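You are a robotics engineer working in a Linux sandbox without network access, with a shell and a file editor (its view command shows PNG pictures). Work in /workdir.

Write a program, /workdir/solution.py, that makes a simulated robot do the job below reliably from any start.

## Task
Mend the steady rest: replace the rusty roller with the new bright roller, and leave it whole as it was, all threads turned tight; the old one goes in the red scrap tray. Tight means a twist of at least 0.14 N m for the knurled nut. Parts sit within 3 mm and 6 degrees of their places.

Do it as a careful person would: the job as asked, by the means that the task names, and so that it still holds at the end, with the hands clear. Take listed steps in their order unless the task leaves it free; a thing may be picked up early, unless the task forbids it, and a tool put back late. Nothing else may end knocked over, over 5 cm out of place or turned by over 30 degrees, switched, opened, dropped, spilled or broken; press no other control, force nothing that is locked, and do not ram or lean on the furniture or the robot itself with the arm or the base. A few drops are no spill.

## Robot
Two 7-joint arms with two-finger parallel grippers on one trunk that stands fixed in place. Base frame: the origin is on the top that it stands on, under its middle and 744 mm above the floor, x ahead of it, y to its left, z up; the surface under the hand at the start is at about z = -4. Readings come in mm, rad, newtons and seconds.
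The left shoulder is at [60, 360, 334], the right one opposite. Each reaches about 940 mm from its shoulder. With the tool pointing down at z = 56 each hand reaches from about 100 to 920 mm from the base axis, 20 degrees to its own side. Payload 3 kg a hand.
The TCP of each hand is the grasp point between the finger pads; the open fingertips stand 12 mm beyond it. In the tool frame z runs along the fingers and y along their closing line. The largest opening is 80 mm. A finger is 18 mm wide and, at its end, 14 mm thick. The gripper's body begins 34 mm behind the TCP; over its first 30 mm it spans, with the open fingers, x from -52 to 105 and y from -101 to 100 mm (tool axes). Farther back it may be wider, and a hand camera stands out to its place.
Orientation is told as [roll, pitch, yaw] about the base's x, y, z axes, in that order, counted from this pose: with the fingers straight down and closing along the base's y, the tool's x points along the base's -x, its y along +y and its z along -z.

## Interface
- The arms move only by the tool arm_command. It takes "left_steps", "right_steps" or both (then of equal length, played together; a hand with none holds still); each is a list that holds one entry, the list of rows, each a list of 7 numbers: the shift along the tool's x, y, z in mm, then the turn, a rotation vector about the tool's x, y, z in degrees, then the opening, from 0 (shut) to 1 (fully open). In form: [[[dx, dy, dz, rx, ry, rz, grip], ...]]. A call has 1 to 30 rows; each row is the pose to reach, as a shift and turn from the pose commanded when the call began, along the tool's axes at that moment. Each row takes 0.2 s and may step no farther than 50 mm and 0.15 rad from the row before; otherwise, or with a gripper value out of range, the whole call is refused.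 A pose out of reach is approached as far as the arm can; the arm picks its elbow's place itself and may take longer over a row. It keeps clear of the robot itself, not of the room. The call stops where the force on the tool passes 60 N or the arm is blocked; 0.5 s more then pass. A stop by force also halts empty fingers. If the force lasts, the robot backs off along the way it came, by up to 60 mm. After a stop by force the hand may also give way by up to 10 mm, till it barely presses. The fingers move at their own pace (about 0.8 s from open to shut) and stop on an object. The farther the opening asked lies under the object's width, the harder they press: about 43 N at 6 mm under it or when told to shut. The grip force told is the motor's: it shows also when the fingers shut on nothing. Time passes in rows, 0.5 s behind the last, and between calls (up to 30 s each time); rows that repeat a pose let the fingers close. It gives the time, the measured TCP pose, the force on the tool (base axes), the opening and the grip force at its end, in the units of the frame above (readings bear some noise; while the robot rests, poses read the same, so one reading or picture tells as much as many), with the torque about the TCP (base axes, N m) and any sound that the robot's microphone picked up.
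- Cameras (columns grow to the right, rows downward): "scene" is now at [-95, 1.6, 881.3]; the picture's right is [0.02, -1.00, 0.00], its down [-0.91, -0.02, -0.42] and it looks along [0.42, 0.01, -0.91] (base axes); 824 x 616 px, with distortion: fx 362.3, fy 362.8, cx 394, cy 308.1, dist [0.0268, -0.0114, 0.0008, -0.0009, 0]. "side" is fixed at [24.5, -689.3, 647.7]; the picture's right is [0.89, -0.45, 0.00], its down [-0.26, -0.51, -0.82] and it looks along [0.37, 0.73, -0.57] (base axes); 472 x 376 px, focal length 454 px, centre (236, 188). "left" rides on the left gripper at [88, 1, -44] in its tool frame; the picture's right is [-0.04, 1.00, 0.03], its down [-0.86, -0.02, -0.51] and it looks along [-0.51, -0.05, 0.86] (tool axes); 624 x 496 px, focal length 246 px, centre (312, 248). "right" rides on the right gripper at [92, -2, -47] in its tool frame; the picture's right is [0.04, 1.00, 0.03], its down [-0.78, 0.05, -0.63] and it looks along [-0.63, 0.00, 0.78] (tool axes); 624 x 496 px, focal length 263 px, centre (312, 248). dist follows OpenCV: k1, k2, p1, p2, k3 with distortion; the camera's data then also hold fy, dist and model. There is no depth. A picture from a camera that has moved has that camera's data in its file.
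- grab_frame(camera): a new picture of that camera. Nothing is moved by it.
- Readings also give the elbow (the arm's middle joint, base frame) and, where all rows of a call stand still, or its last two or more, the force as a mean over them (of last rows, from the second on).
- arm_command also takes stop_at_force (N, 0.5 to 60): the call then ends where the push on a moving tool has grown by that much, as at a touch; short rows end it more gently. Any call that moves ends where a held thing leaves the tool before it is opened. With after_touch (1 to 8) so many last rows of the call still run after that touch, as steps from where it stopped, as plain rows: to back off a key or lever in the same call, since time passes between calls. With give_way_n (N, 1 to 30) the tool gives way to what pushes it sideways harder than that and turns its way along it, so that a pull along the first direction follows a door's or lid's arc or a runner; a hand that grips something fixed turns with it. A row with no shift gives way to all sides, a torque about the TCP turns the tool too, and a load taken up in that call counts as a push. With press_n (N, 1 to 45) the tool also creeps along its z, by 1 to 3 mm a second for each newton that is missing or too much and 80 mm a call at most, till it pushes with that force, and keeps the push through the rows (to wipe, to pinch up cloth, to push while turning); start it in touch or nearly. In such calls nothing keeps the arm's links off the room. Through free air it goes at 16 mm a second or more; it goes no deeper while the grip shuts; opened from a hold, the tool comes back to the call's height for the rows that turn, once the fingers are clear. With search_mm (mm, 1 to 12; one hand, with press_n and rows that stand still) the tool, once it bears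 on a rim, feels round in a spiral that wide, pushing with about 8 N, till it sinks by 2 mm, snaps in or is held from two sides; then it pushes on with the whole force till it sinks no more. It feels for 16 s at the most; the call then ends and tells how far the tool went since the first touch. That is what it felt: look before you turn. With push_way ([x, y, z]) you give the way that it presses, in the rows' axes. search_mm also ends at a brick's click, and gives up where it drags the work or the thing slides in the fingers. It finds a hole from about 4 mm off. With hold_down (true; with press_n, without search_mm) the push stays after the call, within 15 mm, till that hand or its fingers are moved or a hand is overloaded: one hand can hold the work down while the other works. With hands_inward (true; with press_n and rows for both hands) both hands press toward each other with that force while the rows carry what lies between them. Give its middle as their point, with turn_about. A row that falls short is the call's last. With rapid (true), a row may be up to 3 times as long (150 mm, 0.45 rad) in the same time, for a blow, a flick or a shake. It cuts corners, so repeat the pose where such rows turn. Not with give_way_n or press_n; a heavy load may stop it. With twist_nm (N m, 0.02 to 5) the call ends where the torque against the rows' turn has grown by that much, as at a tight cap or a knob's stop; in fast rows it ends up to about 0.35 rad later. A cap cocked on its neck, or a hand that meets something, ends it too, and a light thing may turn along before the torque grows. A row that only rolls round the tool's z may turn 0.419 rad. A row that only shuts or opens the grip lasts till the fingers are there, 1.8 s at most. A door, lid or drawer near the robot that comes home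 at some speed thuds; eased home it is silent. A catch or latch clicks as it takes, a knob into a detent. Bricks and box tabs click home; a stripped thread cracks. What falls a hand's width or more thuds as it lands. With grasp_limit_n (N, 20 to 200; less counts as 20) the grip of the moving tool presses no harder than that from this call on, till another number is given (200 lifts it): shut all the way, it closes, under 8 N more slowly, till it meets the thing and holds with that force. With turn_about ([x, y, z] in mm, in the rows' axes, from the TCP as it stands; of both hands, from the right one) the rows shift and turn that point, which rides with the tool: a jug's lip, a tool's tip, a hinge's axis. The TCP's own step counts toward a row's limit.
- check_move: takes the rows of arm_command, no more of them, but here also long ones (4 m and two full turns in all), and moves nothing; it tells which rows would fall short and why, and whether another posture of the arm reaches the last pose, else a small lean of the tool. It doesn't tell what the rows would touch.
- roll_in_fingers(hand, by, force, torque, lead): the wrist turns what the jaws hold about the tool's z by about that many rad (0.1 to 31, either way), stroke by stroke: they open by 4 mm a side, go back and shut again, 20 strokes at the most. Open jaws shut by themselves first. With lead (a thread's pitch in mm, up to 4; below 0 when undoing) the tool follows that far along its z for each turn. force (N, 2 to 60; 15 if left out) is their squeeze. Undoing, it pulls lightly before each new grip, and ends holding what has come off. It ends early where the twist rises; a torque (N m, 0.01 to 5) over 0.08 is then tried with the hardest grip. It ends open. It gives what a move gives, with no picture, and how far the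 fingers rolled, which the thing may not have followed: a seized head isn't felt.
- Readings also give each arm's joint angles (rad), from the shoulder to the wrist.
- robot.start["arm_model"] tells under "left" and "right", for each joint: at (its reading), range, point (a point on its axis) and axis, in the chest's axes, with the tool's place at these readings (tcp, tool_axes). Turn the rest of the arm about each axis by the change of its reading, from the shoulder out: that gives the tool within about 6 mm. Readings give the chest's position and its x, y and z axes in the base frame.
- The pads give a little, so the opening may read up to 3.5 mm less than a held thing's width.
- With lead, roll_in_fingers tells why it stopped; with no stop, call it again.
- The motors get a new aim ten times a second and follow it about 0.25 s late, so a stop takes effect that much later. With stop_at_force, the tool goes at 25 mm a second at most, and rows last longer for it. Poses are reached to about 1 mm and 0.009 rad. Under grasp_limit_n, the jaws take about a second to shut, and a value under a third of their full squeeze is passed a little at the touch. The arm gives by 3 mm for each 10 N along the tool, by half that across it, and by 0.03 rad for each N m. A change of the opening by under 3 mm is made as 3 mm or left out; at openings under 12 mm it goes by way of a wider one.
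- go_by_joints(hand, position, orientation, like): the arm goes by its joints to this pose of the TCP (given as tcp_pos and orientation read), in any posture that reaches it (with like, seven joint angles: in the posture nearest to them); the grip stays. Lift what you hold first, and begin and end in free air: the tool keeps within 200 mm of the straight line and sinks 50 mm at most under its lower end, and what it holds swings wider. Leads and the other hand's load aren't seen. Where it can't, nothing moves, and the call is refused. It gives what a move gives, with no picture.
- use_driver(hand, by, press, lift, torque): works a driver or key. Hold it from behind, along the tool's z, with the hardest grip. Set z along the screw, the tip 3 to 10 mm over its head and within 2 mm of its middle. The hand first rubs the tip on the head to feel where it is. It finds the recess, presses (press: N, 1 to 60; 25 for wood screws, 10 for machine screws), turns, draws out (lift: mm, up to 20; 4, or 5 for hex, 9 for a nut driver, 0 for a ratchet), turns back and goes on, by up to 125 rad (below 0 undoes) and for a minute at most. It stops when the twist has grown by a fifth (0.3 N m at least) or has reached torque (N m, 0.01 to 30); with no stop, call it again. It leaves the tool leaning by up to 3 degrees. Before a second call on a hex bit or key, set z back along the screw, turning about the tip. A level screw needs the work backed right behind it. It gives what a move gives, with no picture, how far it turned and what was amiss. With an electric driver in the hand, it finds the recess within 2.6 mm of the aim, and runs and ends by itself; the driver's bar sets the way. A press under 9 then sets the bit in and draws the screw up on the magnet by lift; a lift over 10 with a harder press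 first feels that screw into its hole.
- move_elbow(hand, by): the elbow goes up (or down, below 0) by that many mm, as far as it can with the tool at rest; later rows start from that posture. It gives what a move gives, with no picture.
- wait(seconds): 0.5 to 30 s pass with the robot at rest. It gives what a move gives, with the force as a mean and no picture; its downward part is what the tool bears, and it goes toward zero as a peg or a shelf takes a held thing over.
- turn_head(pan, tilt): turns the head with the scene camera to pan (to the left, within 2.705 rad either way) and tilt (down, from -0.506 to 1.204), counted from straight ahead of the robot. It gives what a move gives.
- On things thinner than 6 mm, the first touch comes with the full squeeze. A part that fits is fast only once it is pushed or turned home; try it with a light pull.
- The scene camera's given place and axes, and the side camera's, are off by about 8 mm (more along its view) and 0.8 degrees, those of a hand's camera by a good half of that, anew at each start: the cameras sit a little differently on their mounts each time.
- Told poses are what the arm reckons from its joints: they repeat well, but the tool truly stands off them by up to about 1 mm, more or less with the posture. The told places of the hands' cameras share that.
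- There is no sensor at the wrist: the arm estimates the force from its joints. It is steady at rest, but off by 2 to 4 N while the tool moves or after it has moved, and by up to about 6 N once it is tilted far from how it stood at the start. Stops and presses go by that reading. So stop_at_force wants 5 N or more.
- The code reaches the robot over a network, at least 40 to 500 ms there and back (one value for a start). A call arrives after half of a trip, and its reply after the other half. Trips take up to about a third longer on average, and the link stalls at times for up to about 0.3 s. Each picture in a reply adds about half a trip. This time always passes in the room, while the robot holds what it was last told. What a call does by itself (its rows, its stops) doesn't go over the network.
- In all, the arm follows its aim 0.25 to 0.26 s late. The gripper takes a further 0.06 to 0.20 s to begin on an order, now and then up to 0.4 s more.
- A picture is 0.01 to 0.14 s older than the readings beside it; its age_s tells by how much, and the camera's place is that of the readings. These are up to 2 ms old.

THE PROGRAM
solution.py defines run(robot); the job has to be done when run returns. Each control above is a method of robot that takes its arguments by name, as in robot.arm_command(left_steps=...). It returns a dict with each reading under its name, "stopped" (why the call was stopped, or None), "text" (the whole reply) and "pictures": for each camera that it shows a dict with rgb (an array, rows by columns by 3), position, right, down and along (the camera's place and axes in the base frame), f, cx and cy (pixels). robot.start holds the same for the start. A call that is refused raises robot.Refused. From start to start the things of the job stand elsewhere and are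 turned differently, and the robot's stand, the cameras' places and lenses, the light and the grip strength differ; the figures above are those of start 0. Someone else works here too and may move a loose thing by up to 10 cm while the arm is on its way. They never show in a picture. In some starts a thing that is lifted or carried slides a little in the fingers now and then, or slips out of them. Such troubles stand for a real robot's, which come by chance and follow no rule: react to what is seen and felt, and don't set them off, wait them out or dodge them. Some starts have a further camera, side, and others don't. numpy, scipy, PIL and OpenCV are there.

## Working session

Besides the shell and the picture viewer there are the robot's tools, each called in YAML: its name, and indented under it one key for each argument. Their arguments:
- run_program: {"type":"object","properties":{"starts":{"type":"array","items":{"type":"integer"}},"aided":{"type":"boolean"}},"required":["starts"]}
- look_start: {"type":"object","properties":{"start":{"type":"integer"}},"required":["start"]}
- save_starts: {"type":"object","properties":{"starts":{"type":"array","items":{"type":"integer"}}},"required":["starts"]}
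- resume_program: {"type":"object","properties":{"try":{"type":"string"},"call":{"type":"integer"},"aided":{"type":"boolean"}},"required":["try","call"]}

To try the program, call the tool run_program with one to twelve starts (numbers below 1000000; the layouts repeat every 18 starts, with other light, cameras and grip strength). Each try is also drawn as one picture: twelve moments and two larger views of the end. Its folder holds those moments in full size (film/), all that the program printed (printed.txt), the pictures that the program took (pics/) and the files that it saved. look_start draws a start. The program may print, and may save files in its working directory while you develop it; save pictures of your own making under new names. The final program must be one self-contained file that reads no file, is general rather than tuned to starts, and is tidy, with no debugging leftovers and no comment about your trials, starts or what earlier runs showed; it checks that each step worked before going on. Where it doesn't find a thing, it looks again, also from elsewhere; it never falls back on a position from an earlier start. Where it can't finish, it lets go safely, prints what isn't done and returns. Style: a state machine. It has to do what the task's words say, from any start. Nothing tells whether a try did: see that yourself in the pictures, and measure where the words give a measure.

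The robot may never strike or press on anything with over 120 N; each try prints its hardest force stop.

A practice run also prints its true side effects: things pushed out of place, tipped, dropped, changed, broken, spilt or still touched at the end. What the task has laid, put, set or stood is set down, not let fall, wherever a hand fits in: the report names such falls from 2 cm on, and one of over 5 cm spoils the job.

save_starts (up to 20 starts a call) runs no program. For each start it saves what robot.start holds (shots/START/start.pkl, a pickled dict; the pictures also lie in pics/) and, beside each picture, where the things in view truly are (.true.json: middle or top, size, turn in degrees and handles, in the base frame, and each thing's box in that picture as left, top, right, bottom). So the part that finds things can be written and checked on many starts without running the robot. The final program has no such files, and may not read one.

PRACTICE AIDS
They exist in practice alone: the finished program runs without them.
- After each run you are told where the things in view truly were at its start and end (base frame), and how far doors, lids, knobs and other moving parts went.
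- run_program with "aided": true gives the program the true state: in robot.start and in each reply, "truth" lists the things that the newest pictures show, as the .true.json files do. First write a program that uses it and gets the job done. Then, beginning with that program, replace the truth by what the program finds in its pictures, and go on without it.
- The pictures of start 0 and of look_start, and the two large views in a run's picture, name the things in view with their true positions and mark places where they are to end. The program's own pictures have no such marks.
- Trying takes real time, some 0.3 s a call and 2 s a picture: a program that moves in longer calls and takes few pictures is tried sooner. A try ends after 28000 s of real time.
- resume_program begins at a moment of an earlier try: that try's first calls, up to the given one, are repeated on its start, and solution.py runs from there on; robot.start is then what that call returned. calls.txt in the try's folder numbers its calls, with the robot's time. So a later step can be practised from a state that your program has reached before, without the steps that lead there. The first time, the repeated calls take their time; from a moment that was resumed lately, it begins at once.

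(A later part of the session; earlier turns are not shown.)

```bash
cd /workdir && cat src/0_doc.txt src/a_base.py src/d1_arm.py src/d2_bench.py
```

```text
"""Mends the steady rest: swaps its rusty roller for the new one and turns all its nuts tight.

The head's camera finds the things roughly. A hand's camera is calibrated on the steady rest itself and then
measures each part by its outline. A state machine takes the nut, the collar and the rusty roller off the stud,
sets the rusty roller in the scrap tray and stacks the new roller, the collar and the nut. After each step it
chooses the next one from where the parts are, so a part that was moved or dropped is looked for and taken again.
"""
import itertools
from contextlib import suppress
from enum import Enum, auto

import cv2
import numpy as np
from scipy import ndimage
from scipy.optimize import least_squares
from scipy.spatial.transform import Rotation

SIDE = {"left": 1.0, "right": -1.0}
SHOULDER = {"left": np.array([60.0, 360.0]), "right": np.array([60.0, -360.0])}
FINGERS_DOWN = np.diag([-1.0, 1.0, -1.0])
UP = np.array([0.0, 0.0, 1.0])
FULL_OPENING = 80.0
FINGERTIP = 12.0       # how far the fingertips stand beyond the TCP
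WRIST_MIDDLE, WRIST_HALF_RANGE = -0.785, 2.86  # of the last joint
LEAST_TURN = 0.014     # the wrist does not follow smaller turns
WRIST_REACH = (245.0, 740.0)
HAND_LENGTH = 207.0    # from the wrist to the TCP


class Trouble(Exception):
    """A step did not work."""


class OutOfReach(Trouble):
    """No hand can get there."""


class Slipped(Trouble):
    """The held part has left the fingers."""


# ---------------------------------------------------------------- geometry

def wrap(angle):
    return (angle + np.pi) % (2 * np.pi) - np.pi


def heading(angle):
    return np.stack([np.cos(angle), np.sin(angle)], axis=-1)


def bearing(vector):
    return np.arctan2(vector[1], vector[0])


def distance(a, b):
    """Distance as seen from above."""
    return float(np.hypot(a[0] - b[0], a[1] - b[1]))


def turned(points, angle):
    """Plane points turned about the origin."""
    c, s = np.cos(angle), np.sin(angle)
    return np.asarray(points) @ np.array([[c, s], [-s, c]])


def at_height(xy, z):
    xy = np.asarray(xy, float)[..., :2]
    return np.concatenate([xy, np.broadcast_to(z, xy.shape[:-1])[..., None]], axis=-1)


def tool_axes(yaw, lean=0.0):
    """Fingers down, leant about their closing line (camera side up), then turned about the vertical."""
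    return Rotation.from_euler("xyz", [0.0, lean, yaw]).as_matrix() @ FINGERS_DOWN


def yaw_of(axes):
    return np.arctan2(-axes[0, 1], axes[1, 1])


class Grid:
    """A level raster: rows run along the base's x, columns along its y."""

    def __init__(self, centre, half, step):
        self.step = step
        count = np.round(np.broadcast_to(half, 2) / step).astype(int)
        self.origin = np.asarray(centre, float)[:2] - count * step
        self.shape = tuple(2 * count + 1)
        self.xy = self.origin + step * np.moveaxis(np.indices(self.shape), 0, -1)

    def cell(self, points):
        index = np.round((np.asarray(points)[..., :2] - self.origin) / self.step).astype(int)
        index = np.clip(index, 0, np.array(self.shape) - 1)
        return index[..., 0], index[..., 1]


# ---------------------------------------------------------------- arms

def hand_outline(opening):
    """Points on the underside of the fingers, the gripper's body and its camera, in the tool frame."""
    points = []
    for side in (-1, 1):
        for x in (-9, 0, 9):
            points += [(x, side * (opening / 2 + out), z) for out, z in
                       ((0, FINGERTIP), (7, FINGERTIP), (14, FINGERTIP), (22, -8), (32, -18), (42, -28))]
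    points += [(x, y, -34) for x in np.linspace(-52, 52, 7) for y in np.linspace(-101, 101, 12)]
    points += [(x, y, -34) for x in np.linspace(66, 105, 4) for y in np.linspace(-33, 33, 5)]
    points += [(x, y, -64) for x in (-65, 0, 65) for y in (-110, -55, 0, 55, 110)]
    points += [(125, y, -55) for y in (-33, 0, 33)]
    return np.array(points, float)


def clear_of_robot(place):
    """The place, moved ahead as far as a hand needs to turn freely beside the trunk and the arms' feet."""
    beside = min(abs(place[1] - axis[1]) for axis in SHOULDER.values())
    return np.array([max(place[0], 190.0, SHOULDER["left"][0] + np.sqrt(max(285 ** 2 - beside ** 2, 0))), place[1]])


def between(a, b, step):
    """Points from a, which is left out, to b."""
    return np.linspace(a, b, int(np.ceil(np.linalg.norm(b - a) / step)) + 1)[1:]


class Link:
    """The robot and its newest readings."""

    def __init__(self, robot):
        self.robot = robot
        self.readings = robot.start

    def call(self, control, **arguments):
        reply = getattr(self.robot, control)(**arguments)
        if "left_tcp_pos" in reply:
            self.readings = reply
        return reply


class Arm:
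    """One arm, moved in the base frame."""

    def __init__(self, link, name):
        self.link, self.name = link, name
        self.asked_opening = FULL_OPENING
        self.load = None  # the part between the fingers

    def read(self, what):
        return np.array(self.link.readings[f"{self.name}_{what}"], float)

    @property
    def position(self):
        return self.read("tcp_pos")

    @property
    def axes(self):
        return Rotation.from_euler("xyz", self.read("orientation")).as_matrix() @ FINGERS_DOWN

    @property
    def opening(self):
        return float(self.read("opening"))

    @property
    def twist(self):
        return float(self.read("wrist_torque")[2])

    def room_to_turn(self, way):
        return WRIST_HALF_RANGE + way * SIDE[self.name] * (self.read("joint angles")[6] - WRIST_MIDDLE)

    def reach_to_spare(self, target, axes):
        """Roughly how far the wrist stays from being too near to the shoulder or too far from it."""
        away = distance(target - HAND_LENGTH * axes[:, 2], SHOULDER[self.name])
        return min(away - WRIST_REACH[0], WRIST_REACH[1] - away)

    def outline(self):
        points = hand_outline(self.opening)
        if self.load is None:
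            return points
        rim = self.opening / 2 * heading(np.linspace(0, 2 * np.pi, 12, endpoint=False))
        return np.vstack([points, at_height(np.vstack([rim, [0, 0]]), FINGERTIP + 8)])

    def send(self, rows, **options):
        """Plays rows of shift and turn; raises Slipped if the held part is gone afterwards."""
        rows = [[*map(float, row), self.asked_opening / FULL_OPENING] for row in rows]
        reply = self.link.call("arm_command", **{f"{self.name}_steps": [rows]}, **options)
        if self.load is not None and ("left the tool" in (reply["stopped"] or "") or self.opening < 5):
            raise Slipped(f"the {self.load.name} has slipped out of the fingers")
        return reply

    def rows_through(self, poses):
        """Base-frame poses as rows from the present pose, their turns kept continuous past half a turn."""
        position, axes = self.position, self.axes
        rows, before = [], np.zeros(3)
        for aim, aim_axes in poses:
            turn = Rotation.from_matrix(axes.T @ aim_axes).as_rotvec()
            long_way = turn * (1 - 2 * np.pi / max(np.linalg.norm(turn), 1e-9))
            before = min((turn, long_way), key=lambda option: np.linalg.norm(option - before))
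            rows.append([*(axes.T @ (aim - position)), *np.degrees(before)])
        return rows

    def can_follow(self, way, then=()):
        """Whether the arm can go along the way, and then through a few more poses."""
        picks = np.unique(np.linspace(0, len(way) - 1, 30 - len(then)).round().astype(int))
        rows = [[*map(float, row), self.asked_opening / FULL_OPENING]
                for row in self.rows_through([*(way[i] for i in picks), *then])]
        reply = self.link.call("check_move", **{f"{self.name}_steps": [rows]})
        return "would fall short" not in reply["text"]

    def line(self, aim, axes=None, step=15.0, **options):
        """A short straight move in one call."""
        position, start = self.position, self.axes
        shift = start.T @ (aim - position)
        turn = np.zeros(3) if axes is None else Rotation.from_matrix(start.T @ axes).as_rotvec()
        turn *= np.linalg.norm(turn) > LEAST_TURN
        count = int(np.clip(np.ceil(max(np.linalg.norm(shift) / step, np.linalg.norm(turn) / 0.12)), 1, 30))
        last = np.concatenate([shift, np.degrees(turn)])
        return self.send([last * (i + 1) / count for i in range(count)], **options)

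    def settle(self, aim, axes):
        """Takes out what a move has left of its error."""
        for _ in range(3):
            askew = Rotation.from_matrix(self.axes.T @ axes).magnitude()
            if np.linalg.norm(aim - self.position) > 0.4 or askew > LEAST_TURN:
                self.line(aim, axes)

    def jaws(self, opening, force=200):
        self.asked_opening = float(np.clip(opening, 0.0, FULL_OPENING))
        self.send([np.zeros(6)] * 2, grasp_limit_n=force)

    def grip(self):
        """Meets the part gently, then holds it firmly."""
        if self.asked_opening > 0:
            self.jaws(0, force=20)
            self.jaws(0)

    def ground_track(self, terrain, aim, yaw, lean):
        """Places and tool axes that lead to the aim, ahead of the robot and within the wrist's range."""
        start, axes = self.position[:2], self.axes
        shoulder, start_yaw = SHOULDER[self.name], yaw_of(axes)
        swing = wrap(bearing(aim - shoulder) - bearing(start - shoulder))
        to_middle = swing + SIDE[self.name] * (WRIST_MIDDLE - self.read("joint angles")[6])
        turn = to_middle + wrap(yaw - start_yaw - to_middle)
        start_tilt = Rotation.from_matrix(tool_axes(start_yaw).T @ axes).as_rotvec()
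        end_tilt = np.array([0.0, lean, 0.0])
        first, last = (clear_of_robot(terrain.gate(place, other) if self.load else place)
                       for place, other in ((start, aim), (aim, start)))
        count = int(max(distance(first, last) / 15, (abs(turn) + np.linalg.norm(end_tilt - start_tilt)) / 0.13)) + 2
        track = [(place, axes) for place in between(first, start, 15)[::-1]]
        for t in np.linspace(0, 1, count):
            tilt = Rotation.from_rotvec((1 - t) * start_tilt + t * end_tilt).as_matrix()
            track.append((clear_of_robot((1 - t) * first + t * last), tool_axes(start_yaw + t * turn) @ tilt))
        return track + [(place, tool_axes(yaw, lean)) for place in between(last, aim, 15)]

    def route(self, terrain, aim, yaw, lean=0.0, margin=14.0):
        """Poses that lead to the aim over all obstacles."""
        start, outline = self.position, self.outline()
        track = self.ground_track(terrain, aim[:2], yaw, lean)
        floors = [margin - terrain.clearance(at_height(place, 0.0) + outline @ axes.T) for place, axes in track]
        heights = np.maximum(ndimage.maximum_filter1d(floors, 3), np.linspace(start[2], aim[2], len(track)))
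        heights = np.minimum(np.maximum.accumulate(heights), np.maximum.accumulate(heights[::-1])[::-1])
        poses = [(start, track[0][1])]
        for (place, axes), height in zip(track + track[-1:], [*heights, aim[2]]):
            corner = at_height(place, height)
            poses += [(point, axes) for point in [*between(poses[-1][0], corner, 17)[:-1], corner]]
        return poses[1:]

    def travel(self, terrain, aim, yaw, lean=0.0):
        """Goes through free air to the aim."""
        axes = tool_axes(yaw, lean)
        for _ in range(3):
            poses = self.route(terrain, aim, yaw, lean)
            for first in range(0, len(poses), 30):
                stretch = poses[first:first + 30]
                reply = self.send(self.rows_through(stretch))
                if "force" in (reply["stopped"] or ""):
                    raise Trouble(f"the {self.name} hand met something on its way")
                if reply["stopped"] or np.linalg.norm(self.position - stretch[-1][0]) > 10:
                    break
            if np.linalg.norm(self.position - aim) < 4 and Rotation.from_matrix(self.axes.T @ axes).magnitude() < 0.05:
                return
        raise Trouble(f"the {self.name} hand did not get to {np.round(aim)}")

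    def unwind(self, terrain):
        """Brings an upper arm that has wound itself round back to its easy posture, high above the bench."""
        if abs(self.read("joint angles")[2]) < 1.2:
            return
        side = SIDE[self.name]
        home = [380.0, 300.0 * side, 340.0]
        with suppress(Trouble):
            self.travel(terrain, np.array(home), 0.0)
        if self.position[2] > 280:
            with suppress(self.link.robot.Refused):
                self.link.call("go_by_joints", hand=self.name, position=home, orientation=[0, 0, 0],
                               like=[-0.2 * side, -0.6, 0, 2.5, 0, 1.2, 0])


# ---------------------------------------------------------------- what stands on the bench

TRAY_FLOOR, TRAY_RIM = 4.0, 32.0
LEAFLET_SLOPE, LEAFLET_TOP = 1.4, 300.0
WALL_BEHIND = 170.0  # there is free room up to this far behind the leaflet's lower edge
LOW_THINGS = 45.0  # apart from the studs and the leaflet, nothing on the bench is higher
GATE = 165.0       # this far from the steady rest's middle a carried part is past its knobs
AROUND = heading(np.linspace(0, 2 * np.pi, 8, endpoint=False))


class Place(Enum):
    STUD = "on its stud"
    CAUGHT = "caught above its seat"
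    LOOSE = "lying loose"
    HAND = "in the hand"
    TRAY = "in the scrap tray"
    LOST = "not found"


class Part:
    def __init__(self, name, kind, place, goal):
        self.name, self.kind, self.place, self.goal = name, kind, place, goal
        self.pose = None        # as last seen
        self.passed_on = False  # whether one hand has set it down for the other


class Bench:
    """What is known of the things on the bench."""

    def __init__(self):
        self.shape = RestShape()
        self.rest = self.tray = self.leaflet = None
        self.worn = None  # which stud had the rusty roller
        self.old = Part("rusty roller", RUSTY, Place.STUD, Place.TRAY)
        self.new = Part("new roller", BRIGHT, Place.LOST, Place.STUD)
        self.collar = Part("collar", COLLAR, Place.STUD, Place.STUD)
        self.nut = Part("nut", NUT, Place.STUD, Place.STUD)
        self.parts = (self.old, self.new, self.collar, self.nut)
        self.grid = Grid(BENCH_MIDDLE, BENCH_HALF, 4.0)
        self.clutter = np.zeros(self.grid.shape, bool)

    @property
    def level(self):
        return 0.0 if self.rest is None else self.rest.origin[2]

    @property
    def scale(self):
        return self.rest.scale

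    def stacked(self):
        """The parts on the worn stud, from the bottom up."""
        return [part for part in self.parts if part.place in (Place.STUD, Place.CAUGHT)]

    def on_stud(self, height, stud=None):
        """The pose of a part at this height on a stud, by default on the worn one."""
        spoke = SPOKES[self.worn if stud is None else stud]
        return Pose(self.rest.place(at_height(STUD_CIRCLE * heading(spoke), height)), scale=self.scale)

    def outside_tray(self, xy):
        """How far points lie outside the tray's rim; below 0 inside it."""
        middle, yaw, half = self.tray
        return np.max(np.abs(turned(xy[..., :2] - middle, -yaw)) - half, axis=-1)

    def leaflet_heights(self, xy, pad):
        first, last = self.leaflet
        along, before = np.moveaxis(turned(xy - (first + last) / 2, -bearing(last - first)), -1, 0)
        wide = np.abs(along) < distance(first, last) / 2 + 2 * pad
        return wide * np.clip(LEAFLET_SLOPE * (pad - before), 0, LEAFLET_TOP)

    def rest_cell(self, xy):
        return self.shape.grid.cell(turned(xy[..., :2] - self.rest.origin[:2], -self.rest.yaw) / self.scale)

    def floor(self, xy):
        """The z at which a part comes to lie at this place: on the bench, in the tray or on the steady rest."""
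        in_tray = self.outside_tray(xy) < 0
        return self.level + (TRAY_FLOOR if in_tray else self.scale * self.shape.frame[self.rest_cell(xy)])

    def gate(self, place, other):
        """Where a part on its way between two places leaves or enters the steady rest, if the first lies over it.

        That is straight outward, so that the part is carried over a housing rather than over the ring's hollow.
        """
        middle, radius = self.rest.origin[:2], GATE * self.scale
        outward = bearing(place - middle)
        crosses = distance(place, middle) < radius - 15 < distance(other, middle)
        same_side = abs(wrap(bearing(other - middle) - outward)) < 1.7
        return middle + radius * heading(outward) if crosses and same_side else place

    def heights(self, xy, but=None):
        """How high the things at these points stand over the bench."""
        layers = [self.scale * self.shape.heights[self.rest_cell(xy)], self.leaflet_heights(xy, 6.0),
                  TRAY_RIM * (np.abs(self.outside_tray(xy) + 2) < 4),
                  1000.0 * (xy[..., 0] > self.leaflet[:, 0].mean() + WALL_BEHIND)]
        for part in self.parts:
            if part.place in (Place.STUD, Place.LOOSE, Place.TRAY) and part is not but:
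                foot = (self.on_stud(part.kind.seat) if part.place is Place.STUD else part.pose).origin
                covered = np.linalg.norm(xy - foot[:2], axis=-1) < self.scale * part.kind.radius
                layers.append(covered * (foot[2] - self.level + self.scale * part.kind.height))
        return np.max(layers, axis=0)

    def has_room(self, points, pad, but=None):
        """Whether the points keep this far from all things."""
        return np.all(points[:, 2:] > self.level + self.heights(points[:, None, :2] + pad * AROUND, but))

    def clearance(self, points):
        """How far the lowest of the points is above the free air in which the hands travel."""
        if self.leaflet is None:
            return points[:, 2].min() - LEAFLET_TOP
        over_studs = np.linalg.norm(points[:, :2] - self.rest.origin[:2], axis=1) < 85 * self.scale
        tops = np.where(over_studs, self.scale * (STUD_TOP + 6), LOW_THINGS)
        return np.min(points[:, 2] - self.level - np.maximum(tops, self.leaflet_heights(points[:, :2], 12.0)))

    def in_the_open(self, view, part, pose):
        """Whether a part could be seen there, with nothing between it and the camera."""
        top = pose.place([0, 0, part.kind.height])
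        ray = top + np.linspace(0, 1, 200)[:, None] * (view.position - top)
        return self.has_room(ray, 0.0, part)

    def free_spots(self, shoulder):
        """Bare places near the worn stud where a part can wait, best first."""
        xy = self.grid.xy
        taken = (self.heights(xy) > 0) | (self.outside_tray(xy) < 0)
        taken |= np.linalg.norm(xy - self.rest.origin[:2], axis=-1) < 125 * self.scale
        room, bare = (self.grid.step * ndimage.distance_transform_edt(~mask) for mask in (taken, self.clutter))
        cost = np.linalg.norm(xy - self.rest.place(at_height(GATE * heading(SPOKES[self.worn]), 0.0))[:2], axis=-1)
        cost += 20 * np.maximum(70 - room, 0) + 5 * np.maximum(35 - bare, 0) + 8 * np.maximum(200 - xy[..., 0], 0)
        cost += 5 * np.maximum(np.linalg.norm(xy - shoulder, axis=-1) - 650, 0)
        for axis in SHOULDER.values():
            cost += 8 * np.maximum(320 - np.linalg.norm(xy - axis, axis=-1), 0)
        lowest = cost == ndimage.minimum_filter(cost, 15)
        return xy[lowest][np.argsort(cost[lowest])[:4]]
```

```bash
cd /workdir && sed -n 1,330p src/e_job.py
```

```text
# ---------------------------------------------------------------- the job

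SEEN = 0.72          # share of an outline that has to be found to believe a fit
TIGHT = 0.14         # twist (N m) that a nut has to bear
TWIST_DOUBT = 0.16   # how far a single reading of the twist may be off
SNUG = 0.08          # a nut that takes less twist than this runs free
CLOCKWISE = 1.0      # seen from above, about the tool's z
SIDE_GAP = 7.0       # room between each open finger and the part
CRAMPED = 365.0      # nearer to its shoulder an arm is folded too far for work on a stud
ROOMY = 400.0        # from here on it turns a nut with ease
MOST_SETBACKS = 14
HEAD_LOOKS = [(0.0, 1.15), (0.45, 1.1), (-0.45, 1.1), (0.0, 0.9)]
LEANS = (0.0, 0.2, 0.33, -0.3, 0.45, 0.57, 0.66, 0.77)


def best_seen(poses, least=SEEN):
    return max((pose for pose in poses if pose.support > least), key=lambda pose: pose.support, default=None)


class State(Enum):
    SURVEY = auto()
    MEASURE = auto()
    CHOOSE = auto()
    SEARCH = auto()
    UNSCREW = auto()
    PICK_UP = auto()
    LAY_ASIDE = auto()
    SCRAP = auto()
    FIT = auto()
    TIGHTEN = auto()
    FINISH = auto()
    DONE = auto()


class Job:
    """The state machine. Each state's method does one step, checks it and returns the next state."""

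    def __init__(self, robot):
        self.link = Link(robot)
        self.arms = [Arm(self.link, "right"), Arm(self.link, "left")]  # in the order of preference
        self.greys = {name: grey_point(picture["rgb"]) for name, picture in robot.start["pictures"].items()}
        self.mounts = {}
        self.bench = Bench()
        self.overview = None     # the head's first good picture
        self.part = None         # the part being worked on
        self.hold = None         # the held part's pose in the tool frame
        self.loose_nuts = []     # the studs whose nuts are not yet known to be tight
        self.setbacks = 0

    def run(self):
        state = State.SURVEY
        while state is not State.DONE:
            try:
                state = getattr(self, state.name.lower())()
            except (Trouble, self.link.robot.Refused) as trouble:
                print(f"{state.name}: {trouble}")
                state = self.after_setback(trouble)

    def after_setback(self, trouble):
        if isinstance(trouble, Slipped):
            self.part.place, self.arm.load = Place.LOST, None
            self.part.pose = Pose(at_height(self.arm.position, self.bench.level))
        self.setbacks += 1
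        if self.setbacks > MOST_SETBACKS:
            return State.FINISH
        return State.SURVEY if self.bench.worn is None else State.CHOOSE

    # ------------------------------------------------------------ looking

    def picture(self, camera, tool=None):
        picture = self.link.call("grab_frame", camera=camera)["pictures"][camera]
        return View(picture, self.greys[camera], tool, self.mounts.get(camera))

    def look(self):
        view = self.picture(self.arm.name, (self.arm.position, self.arm.axes, self.arm.opening))
        if self.arm.load:
            self.see_hold(view)
            view.loaded = True
        return view

    def look_down_on(self, place, arms=None):
        """A view from high above a place on the bench."""
        place = np.array(place[:2])
        for axis in SHOULDER.values():
            place = axis + (place - axis) * max(1.0, 240 / distance(place, axis))
        self.hover(at_height(place, self.bench.level + 140), leans=(0.3, 0.45, 0.0), arms=arms)
        return self.look()

    def overviews(self):
        """Pictures of the whole bench with the arms out of the way, each with the head turned differently."""
        for arm in self.arms:
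            self.park(arm)
        for pan, tilt in HEAD_LOOKS:
            self.link.call("turn_head", pan=pan, tilt=tilt)
            yield self.picture("scene")

    def spot(self, what, finder):
        for view in self.overviews():
            found = finder(view)
            if found is not None:
                return found
        raise Trouble(f"the {what} is not to be seen")

    def spot_rest_again(self):
        bench = self.bench
        rough = self.spot("steady rest", lambda view: spot_rest(view, bench.shape, bench.level))
        bench.rest = Pose(rough.origin, rough.axes, bench.scale)

    def calibrate_hand(self):
        """Looks at the steady rest from all round, which tells its pose and how the hand's camera sits."""
        arm, bench = self.arm, self.bench
        arm.jaws(FULL_OPENING)
        views, middle = [], bench.rest.origin[:2]
        for twist, lean, height in ((-1.2, 0, 170), (0.2, 0.4, 130), (1.6, 0, 120), (2.7, 0.4, 150), (0.8, 0, 200)):
            yaw = bearing(middle - SHOULDER[arm.name]) - SIDE[arm.name] * twist
            aim = at_height(middle + (30 + 60 * lean) * heading(yaw), height)
            if arm.can_follow(arm.route(bench, aim, yaw, lean)):
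                arm.travel(bench, aim, yaw, lean)
                views.append(self.look())
        rest, mount = calibrate(views, bench.shape, bench.rest, bool(self.mounts)) if len(views) > 2 else (None, None)
        if rest is None or rest.support < 0.8:
            self.spot_rest_again()
            raise Trouble("the views of the steady rest do not agree")
        bench.rest, self.mounts[arm.name] = rest, mount
        return views

    def track_rest(self, view):
        bench = self.bench
        rest = fit([view], bench.shape, bench.rest, [3, 3, 0.4, 0, 0, 0.03], (12, 6, 4, 2.5))[0]
        if rest.support < 0.5:
            self.spot_rest_again()
            view = self.look_down_on(bench.rest.origin, [self.arm])
            bench.rest = fit([view], bench.shape, bench.rest, [15, 15, 0, 0, 0, 0.1], (22, 14, 14, 8, 4, 2.5))[0]
            raise Trouble("the steady rest was not where it had been")
        bench.rest = rest

    def see_loose(self, view, centre, half):
        """The part's pose if this view shows it lying within half of the centre, else None."""
        bench, part = self.bench, self.part
        for z in bench.level + bench.scale * np.array([0.0, HOUSING[3], RING[2]]):
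            guesses = [Pose(at_height(guess.origin, bench.floor(guess.origin)), scale=bench.scale)
                       for guess in spot_parts(view, part.kind, bench.scale, z, centre, half, count=12)]
            guesses = [guess for guess in guesses
                       if abs(guess.origin[2] - z) < 7 and bench.in_the_open(view, part, guess)]
            pose = best_seen(fit_near(view, part.kind, guess, [4, 4]) for guess in guesses[:4])
            if pose is not None:
                return pose
        return None

    def see_on_stud(self, view, kind, stud=None):
        """The pose of a part of this kind if the view shows it on the stud, at whatever height, else None."""
        guesses = [(kind, height) for height in np.arange(kind.seat, STUD_TOP + 1, 2.5)]
        guesses += [(SEATED_NUT, NUT.seat)] * (kind is NUT)
        poses = [fit([view], shape, self.bench.on_stud(height, stud), [0.3, 0.3, 3])[0] for shape, height in guesses]
        return best_seen(poses, 0.55)

    def see_hold(self, view):
        """Measures how the part sits in the fingers."""
        tcp, axes, _ = view.tool
        guess = Pose(tcp + axes @ self.hold.origin, axes @ self.hold.axes, self.bench.scale)
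        pose = fit_near(view, self.part.kind, guess, [0.7, 0.7, 5, 0, 0.1], axes)
        if pose.support > SEEN:
            self.hold = Pose((pose.origin - tcp) @ axes, axes.T @ pose.axes)
        self.hold.support = pose.support

    # ------------------------------------------------------------ moving

    def park(self, arm):
        aim = np.array([300.0, 640.0 * SIDE[arm.name], 330.0])
        if np.linalg.norm(arm.position - aim) > 20:
            arm.travel(self.bench, aim, 0.3 * SIDE[arm.name])

    def take_arm(self, arm):
        if arm is not self.arm:
            self.park(self.arm)
            self.arm = arm
        if not arm.load:
            arm.unwind(self.bench)

    def yaws_with_room(self, arm, target, opening, lean):
        """The yaws at which the hand has room at the target, the roomiest and most natural first."""
        outline, costs = hand_outline(opening), {}
        outline = outline[np.linalg.norm(outline[:, :2], axis=1) > 18]
        for twist in np.radians(np.arange(-90, 166, 15)):
            yaw = bearing(target[:2] - SHOULDER[arm.name]) - SIDE[arm.name] * twist
            axes = tool_axes(yaw, lean)
            points, spare = target + outline @ axes.T, arm.reach_to_spare(target, axes)
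            if spare > 0 and self.bench.has_room(points, 2.0, self.part):
                room = sum(self.bench.has_room(points, pad, self.part) for pad in (6.0, 10.0))
                costs[yaw] = abs(twist) - room - 0.03 * min(spare, 40)
        return sorted(costs, key=costs.get)

    def hover(self, target, opening=FULL_OPENING, above=0.0, leans=(0.0,), arms=None):
        """Brings a hand over the target so that it can go straight down to it. Returns the tool's axes."""
        arms = [self.arm] if self.arm.load else arms or self.arms
        for lean in leans:
            for arm in arms:
                yaws = self.yaws_with_room(arm, target, opening, lean)
                for yaw in yaws[:2] + yaws[3:12:4]:
                    self.take_arm(arm)
                    axes, aim = tool_axes(yaw, lean), target + above * UP
                    way = arm.route(self.bench, aim, yaw, lean)
                    if arm.can_follow(way, [(target, axes), (aim + 20 * UP, axes)]):
                        if arm.name not in self.mounts:
                            self.calibrate_hand()
                        arm.travel(self.bench, aim, yaw, lean)
                        return axes
        raise OutOfReach(f"no hand gets to {np.round(target)}")

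    def elbow_room(self, arm, stud=None):
        return min(distance(self.bench.on_stud(0, stud).origin, SHOULDER[arm.name]), ROOMY)

    def arms_for_stud(self, stud=None):
        """The arms in the order in which they suit work on a stud."""
        return sorted(self.arms, key=lambda arm: (-self.elbow_room(arm, stud), arm is not self.arm))

    def hover_over_stud(self, kind, stud=None):
        seat = self.bench.on_stud(kind.seat, stud)
        above = self.bench.scale * (STUD_TOP - kind.seat) + 24
        return self.hover(self.grip_point(kind, seat), self.wide(kind), above, arms=self.arms_for_stud(stud))

    def wide(self, kind):
        return 2 * (self.bench.scale * kind.radius + SIDE_GAP)

    def grip_point(self, kind, pose, axes=FINGERS_DOWN):
        """Where the TCP holds a part, with the fingertips just short of its underside."""
        height = self.bench.scale * kind.height
        lowest = FINGERTIP * abs(axes[2, 2]) + 9 * abs(axes[2, 0])
        grip = max(lowest + 1.8, height - 1)
        return at_height(pose.origin - (grip - height / 2) * axes[:, 2], pose.origin[2] + grip)

    def lower(self, aim, axes, force=8.0, clear=10.0):
        """Lines up over the aim and goes straight down until there or until a touch. Returns how far short it is.

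        No touch is expected until the TCP is less than clear above the aim.
        """
        arm = self.arm
        if arm.position[2] - aim[2] > clear + 4:
            if distance(arm.position, aim) > 1.5:
                arm.line(at_height(aim, arm.position[2]), axes)
            if arm.line(aim + clear * UP, axes, step=4.0, stop_at_force=force)["stopped"]:
                return arm.position[2] - aim[2]
        arm.settle(at_height(aim, arm.position[2]), axes)
        arm.line(aim, step=1.5, stop_at_force=force)
        return arm.position[2] - aim[2]

    def lift(self, height):
        """Goes straight up until the TCP is this high over the bench, without tugging at anything."""
        aim = at_height(self.arm.position, self.bench.level + height)
        if aim[2] > self.arm.position[2]:
            self.arm.line(aim, step=5.0, stop_at_force=14.0)
        return self.arm.position[2] > aim[2] - 5

    def lift_off_stud(self):
        return self.lift(self.bench.scale * STUD_TOP + 30)

    def fingers_fit(self, kind):
        return -4.5 < self.arm.opening - 2 * self.bench.scale * kind.radius < 1.8

    def begin_hold(self, pose):
        arm, part = self.arm, self.part
        if not self.fingers_fit(part.kind):
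            arm.jaws(self.wide(part.kind))
            part.place = Place.LOST
            raise Trouble(f"the fingers did not close on the {part.name}")
        self.hold = Pose((pose.origin - arm.position) @ arm.axes, arm.axes.T @ pose.axes)
        arm.load, part.place = part, Place.HAND

    def let_go(self, place):
        arm, part = self.arm, self.part
        part.pose = Pose(arm.position + arm.axes @ self.hold.origin, scale=self.bench.scale)
        arm.load, part.place = None, place
        arm.jaws(arm.opening + 9)

    def resting_point(self, floor, axes):
        """Where the TCP is when the held part rests on this point of a level surface."""
        rim = self.bench.scale * self.part.kind.radius * np.linalg.norm((axes @ self.hold.axes)[:2, 2])
        return floor + rim * UP - axes @ self.hold.origin

    def set_down(self, floor, axes):
        """Lowers the held part until it bears on the surface, and lets go."""
        short = self.lower(self.resting_point(floor, axes) - 5 * UP, axes, force=6.0)
        if short > 12:
            raise Trouble(f"something is in the way under the {self.part.name}")
        self.arm.line(self.arm.position + 1.0 * UP)
        self.let_go(Place.LOOSE)
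        self.part.pose.origin[2] = floor[2]
        self.lift(70)

    def grip_nut(self, stud):
        """Shuts the fingers on the nut on a stud. Returns how far the nut is above its seat."""
        bench = self.bench
        around = np.linalg.norm(self.arm.position - self.grip_point(NUT, bench.on_stud(NUT.seat, stud))) < 16
        if not around:
            self.hover_over_stud(NUT, stud)
        arm = self.arm
        arm.jaws(self.wide(NUT))
        view = self.look()
        self.track_rest(view)
        nut, seat = self.see_on_stud(view, NUT, stud), bench.on_stud(NUT.seat, stud)
        lowest = self.grip_point(NUT, seat)
        proud = around * (arm.position[2] - lowest[2]) if nut is None else nut.origin[2] - seat.origin[2]
        back = max(0.7 - arm.room_to_turn(CLOCKWISE), 0) - max(0.7 - arm.room_to_turn(-CLOCKWISE), 0)
        if self.lower(lowest + max(proud, 1.0) * UP, tool_axes(yaw_of(arm.axes) + back)) < 2.5:
            arm.grip()
            if self.fingers_fit(NUT):
                return proud
            arm.jaws(self.wide(NUT))
        if nut is None and stud == bench.worn:
            bench.nut.place, bench.nut.pose = Place.LOST, seat
        self.lift_off_stud()
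        raise Trouble("the fingers did not get hold of the nut")

    def starts_thread(self):
        """Turns the held nut clockwise under a light push. Returns whether it then stands a light pull."""
        arm = self.arm
        turn = np.degrees(np.clip(arm.room_to_turn(CLOCKWISE) - 0.2, 0.0, 1.5))
        arm.send([[0, 0, 0, 0, 0, turn * share] for share in np.linspace(0, 1, 15)], press_n=6)
        place = arm.position
        if not arm.line(place + 7 * UP, step=0.5, stop_at_force=9.0)["stopped"]:
            return False
        arm.line(place + 0.5 * UP)
        return True

    def leave_if_jammed(self, reply):
        """Lets go of the nut and leaves it if the arm has stopped under too much force."""
        if "passed its limit" in (reply["stopped"] or ""):
            self.setbacks += 3
            self.arm.jaws(self.wide(NUT))
```

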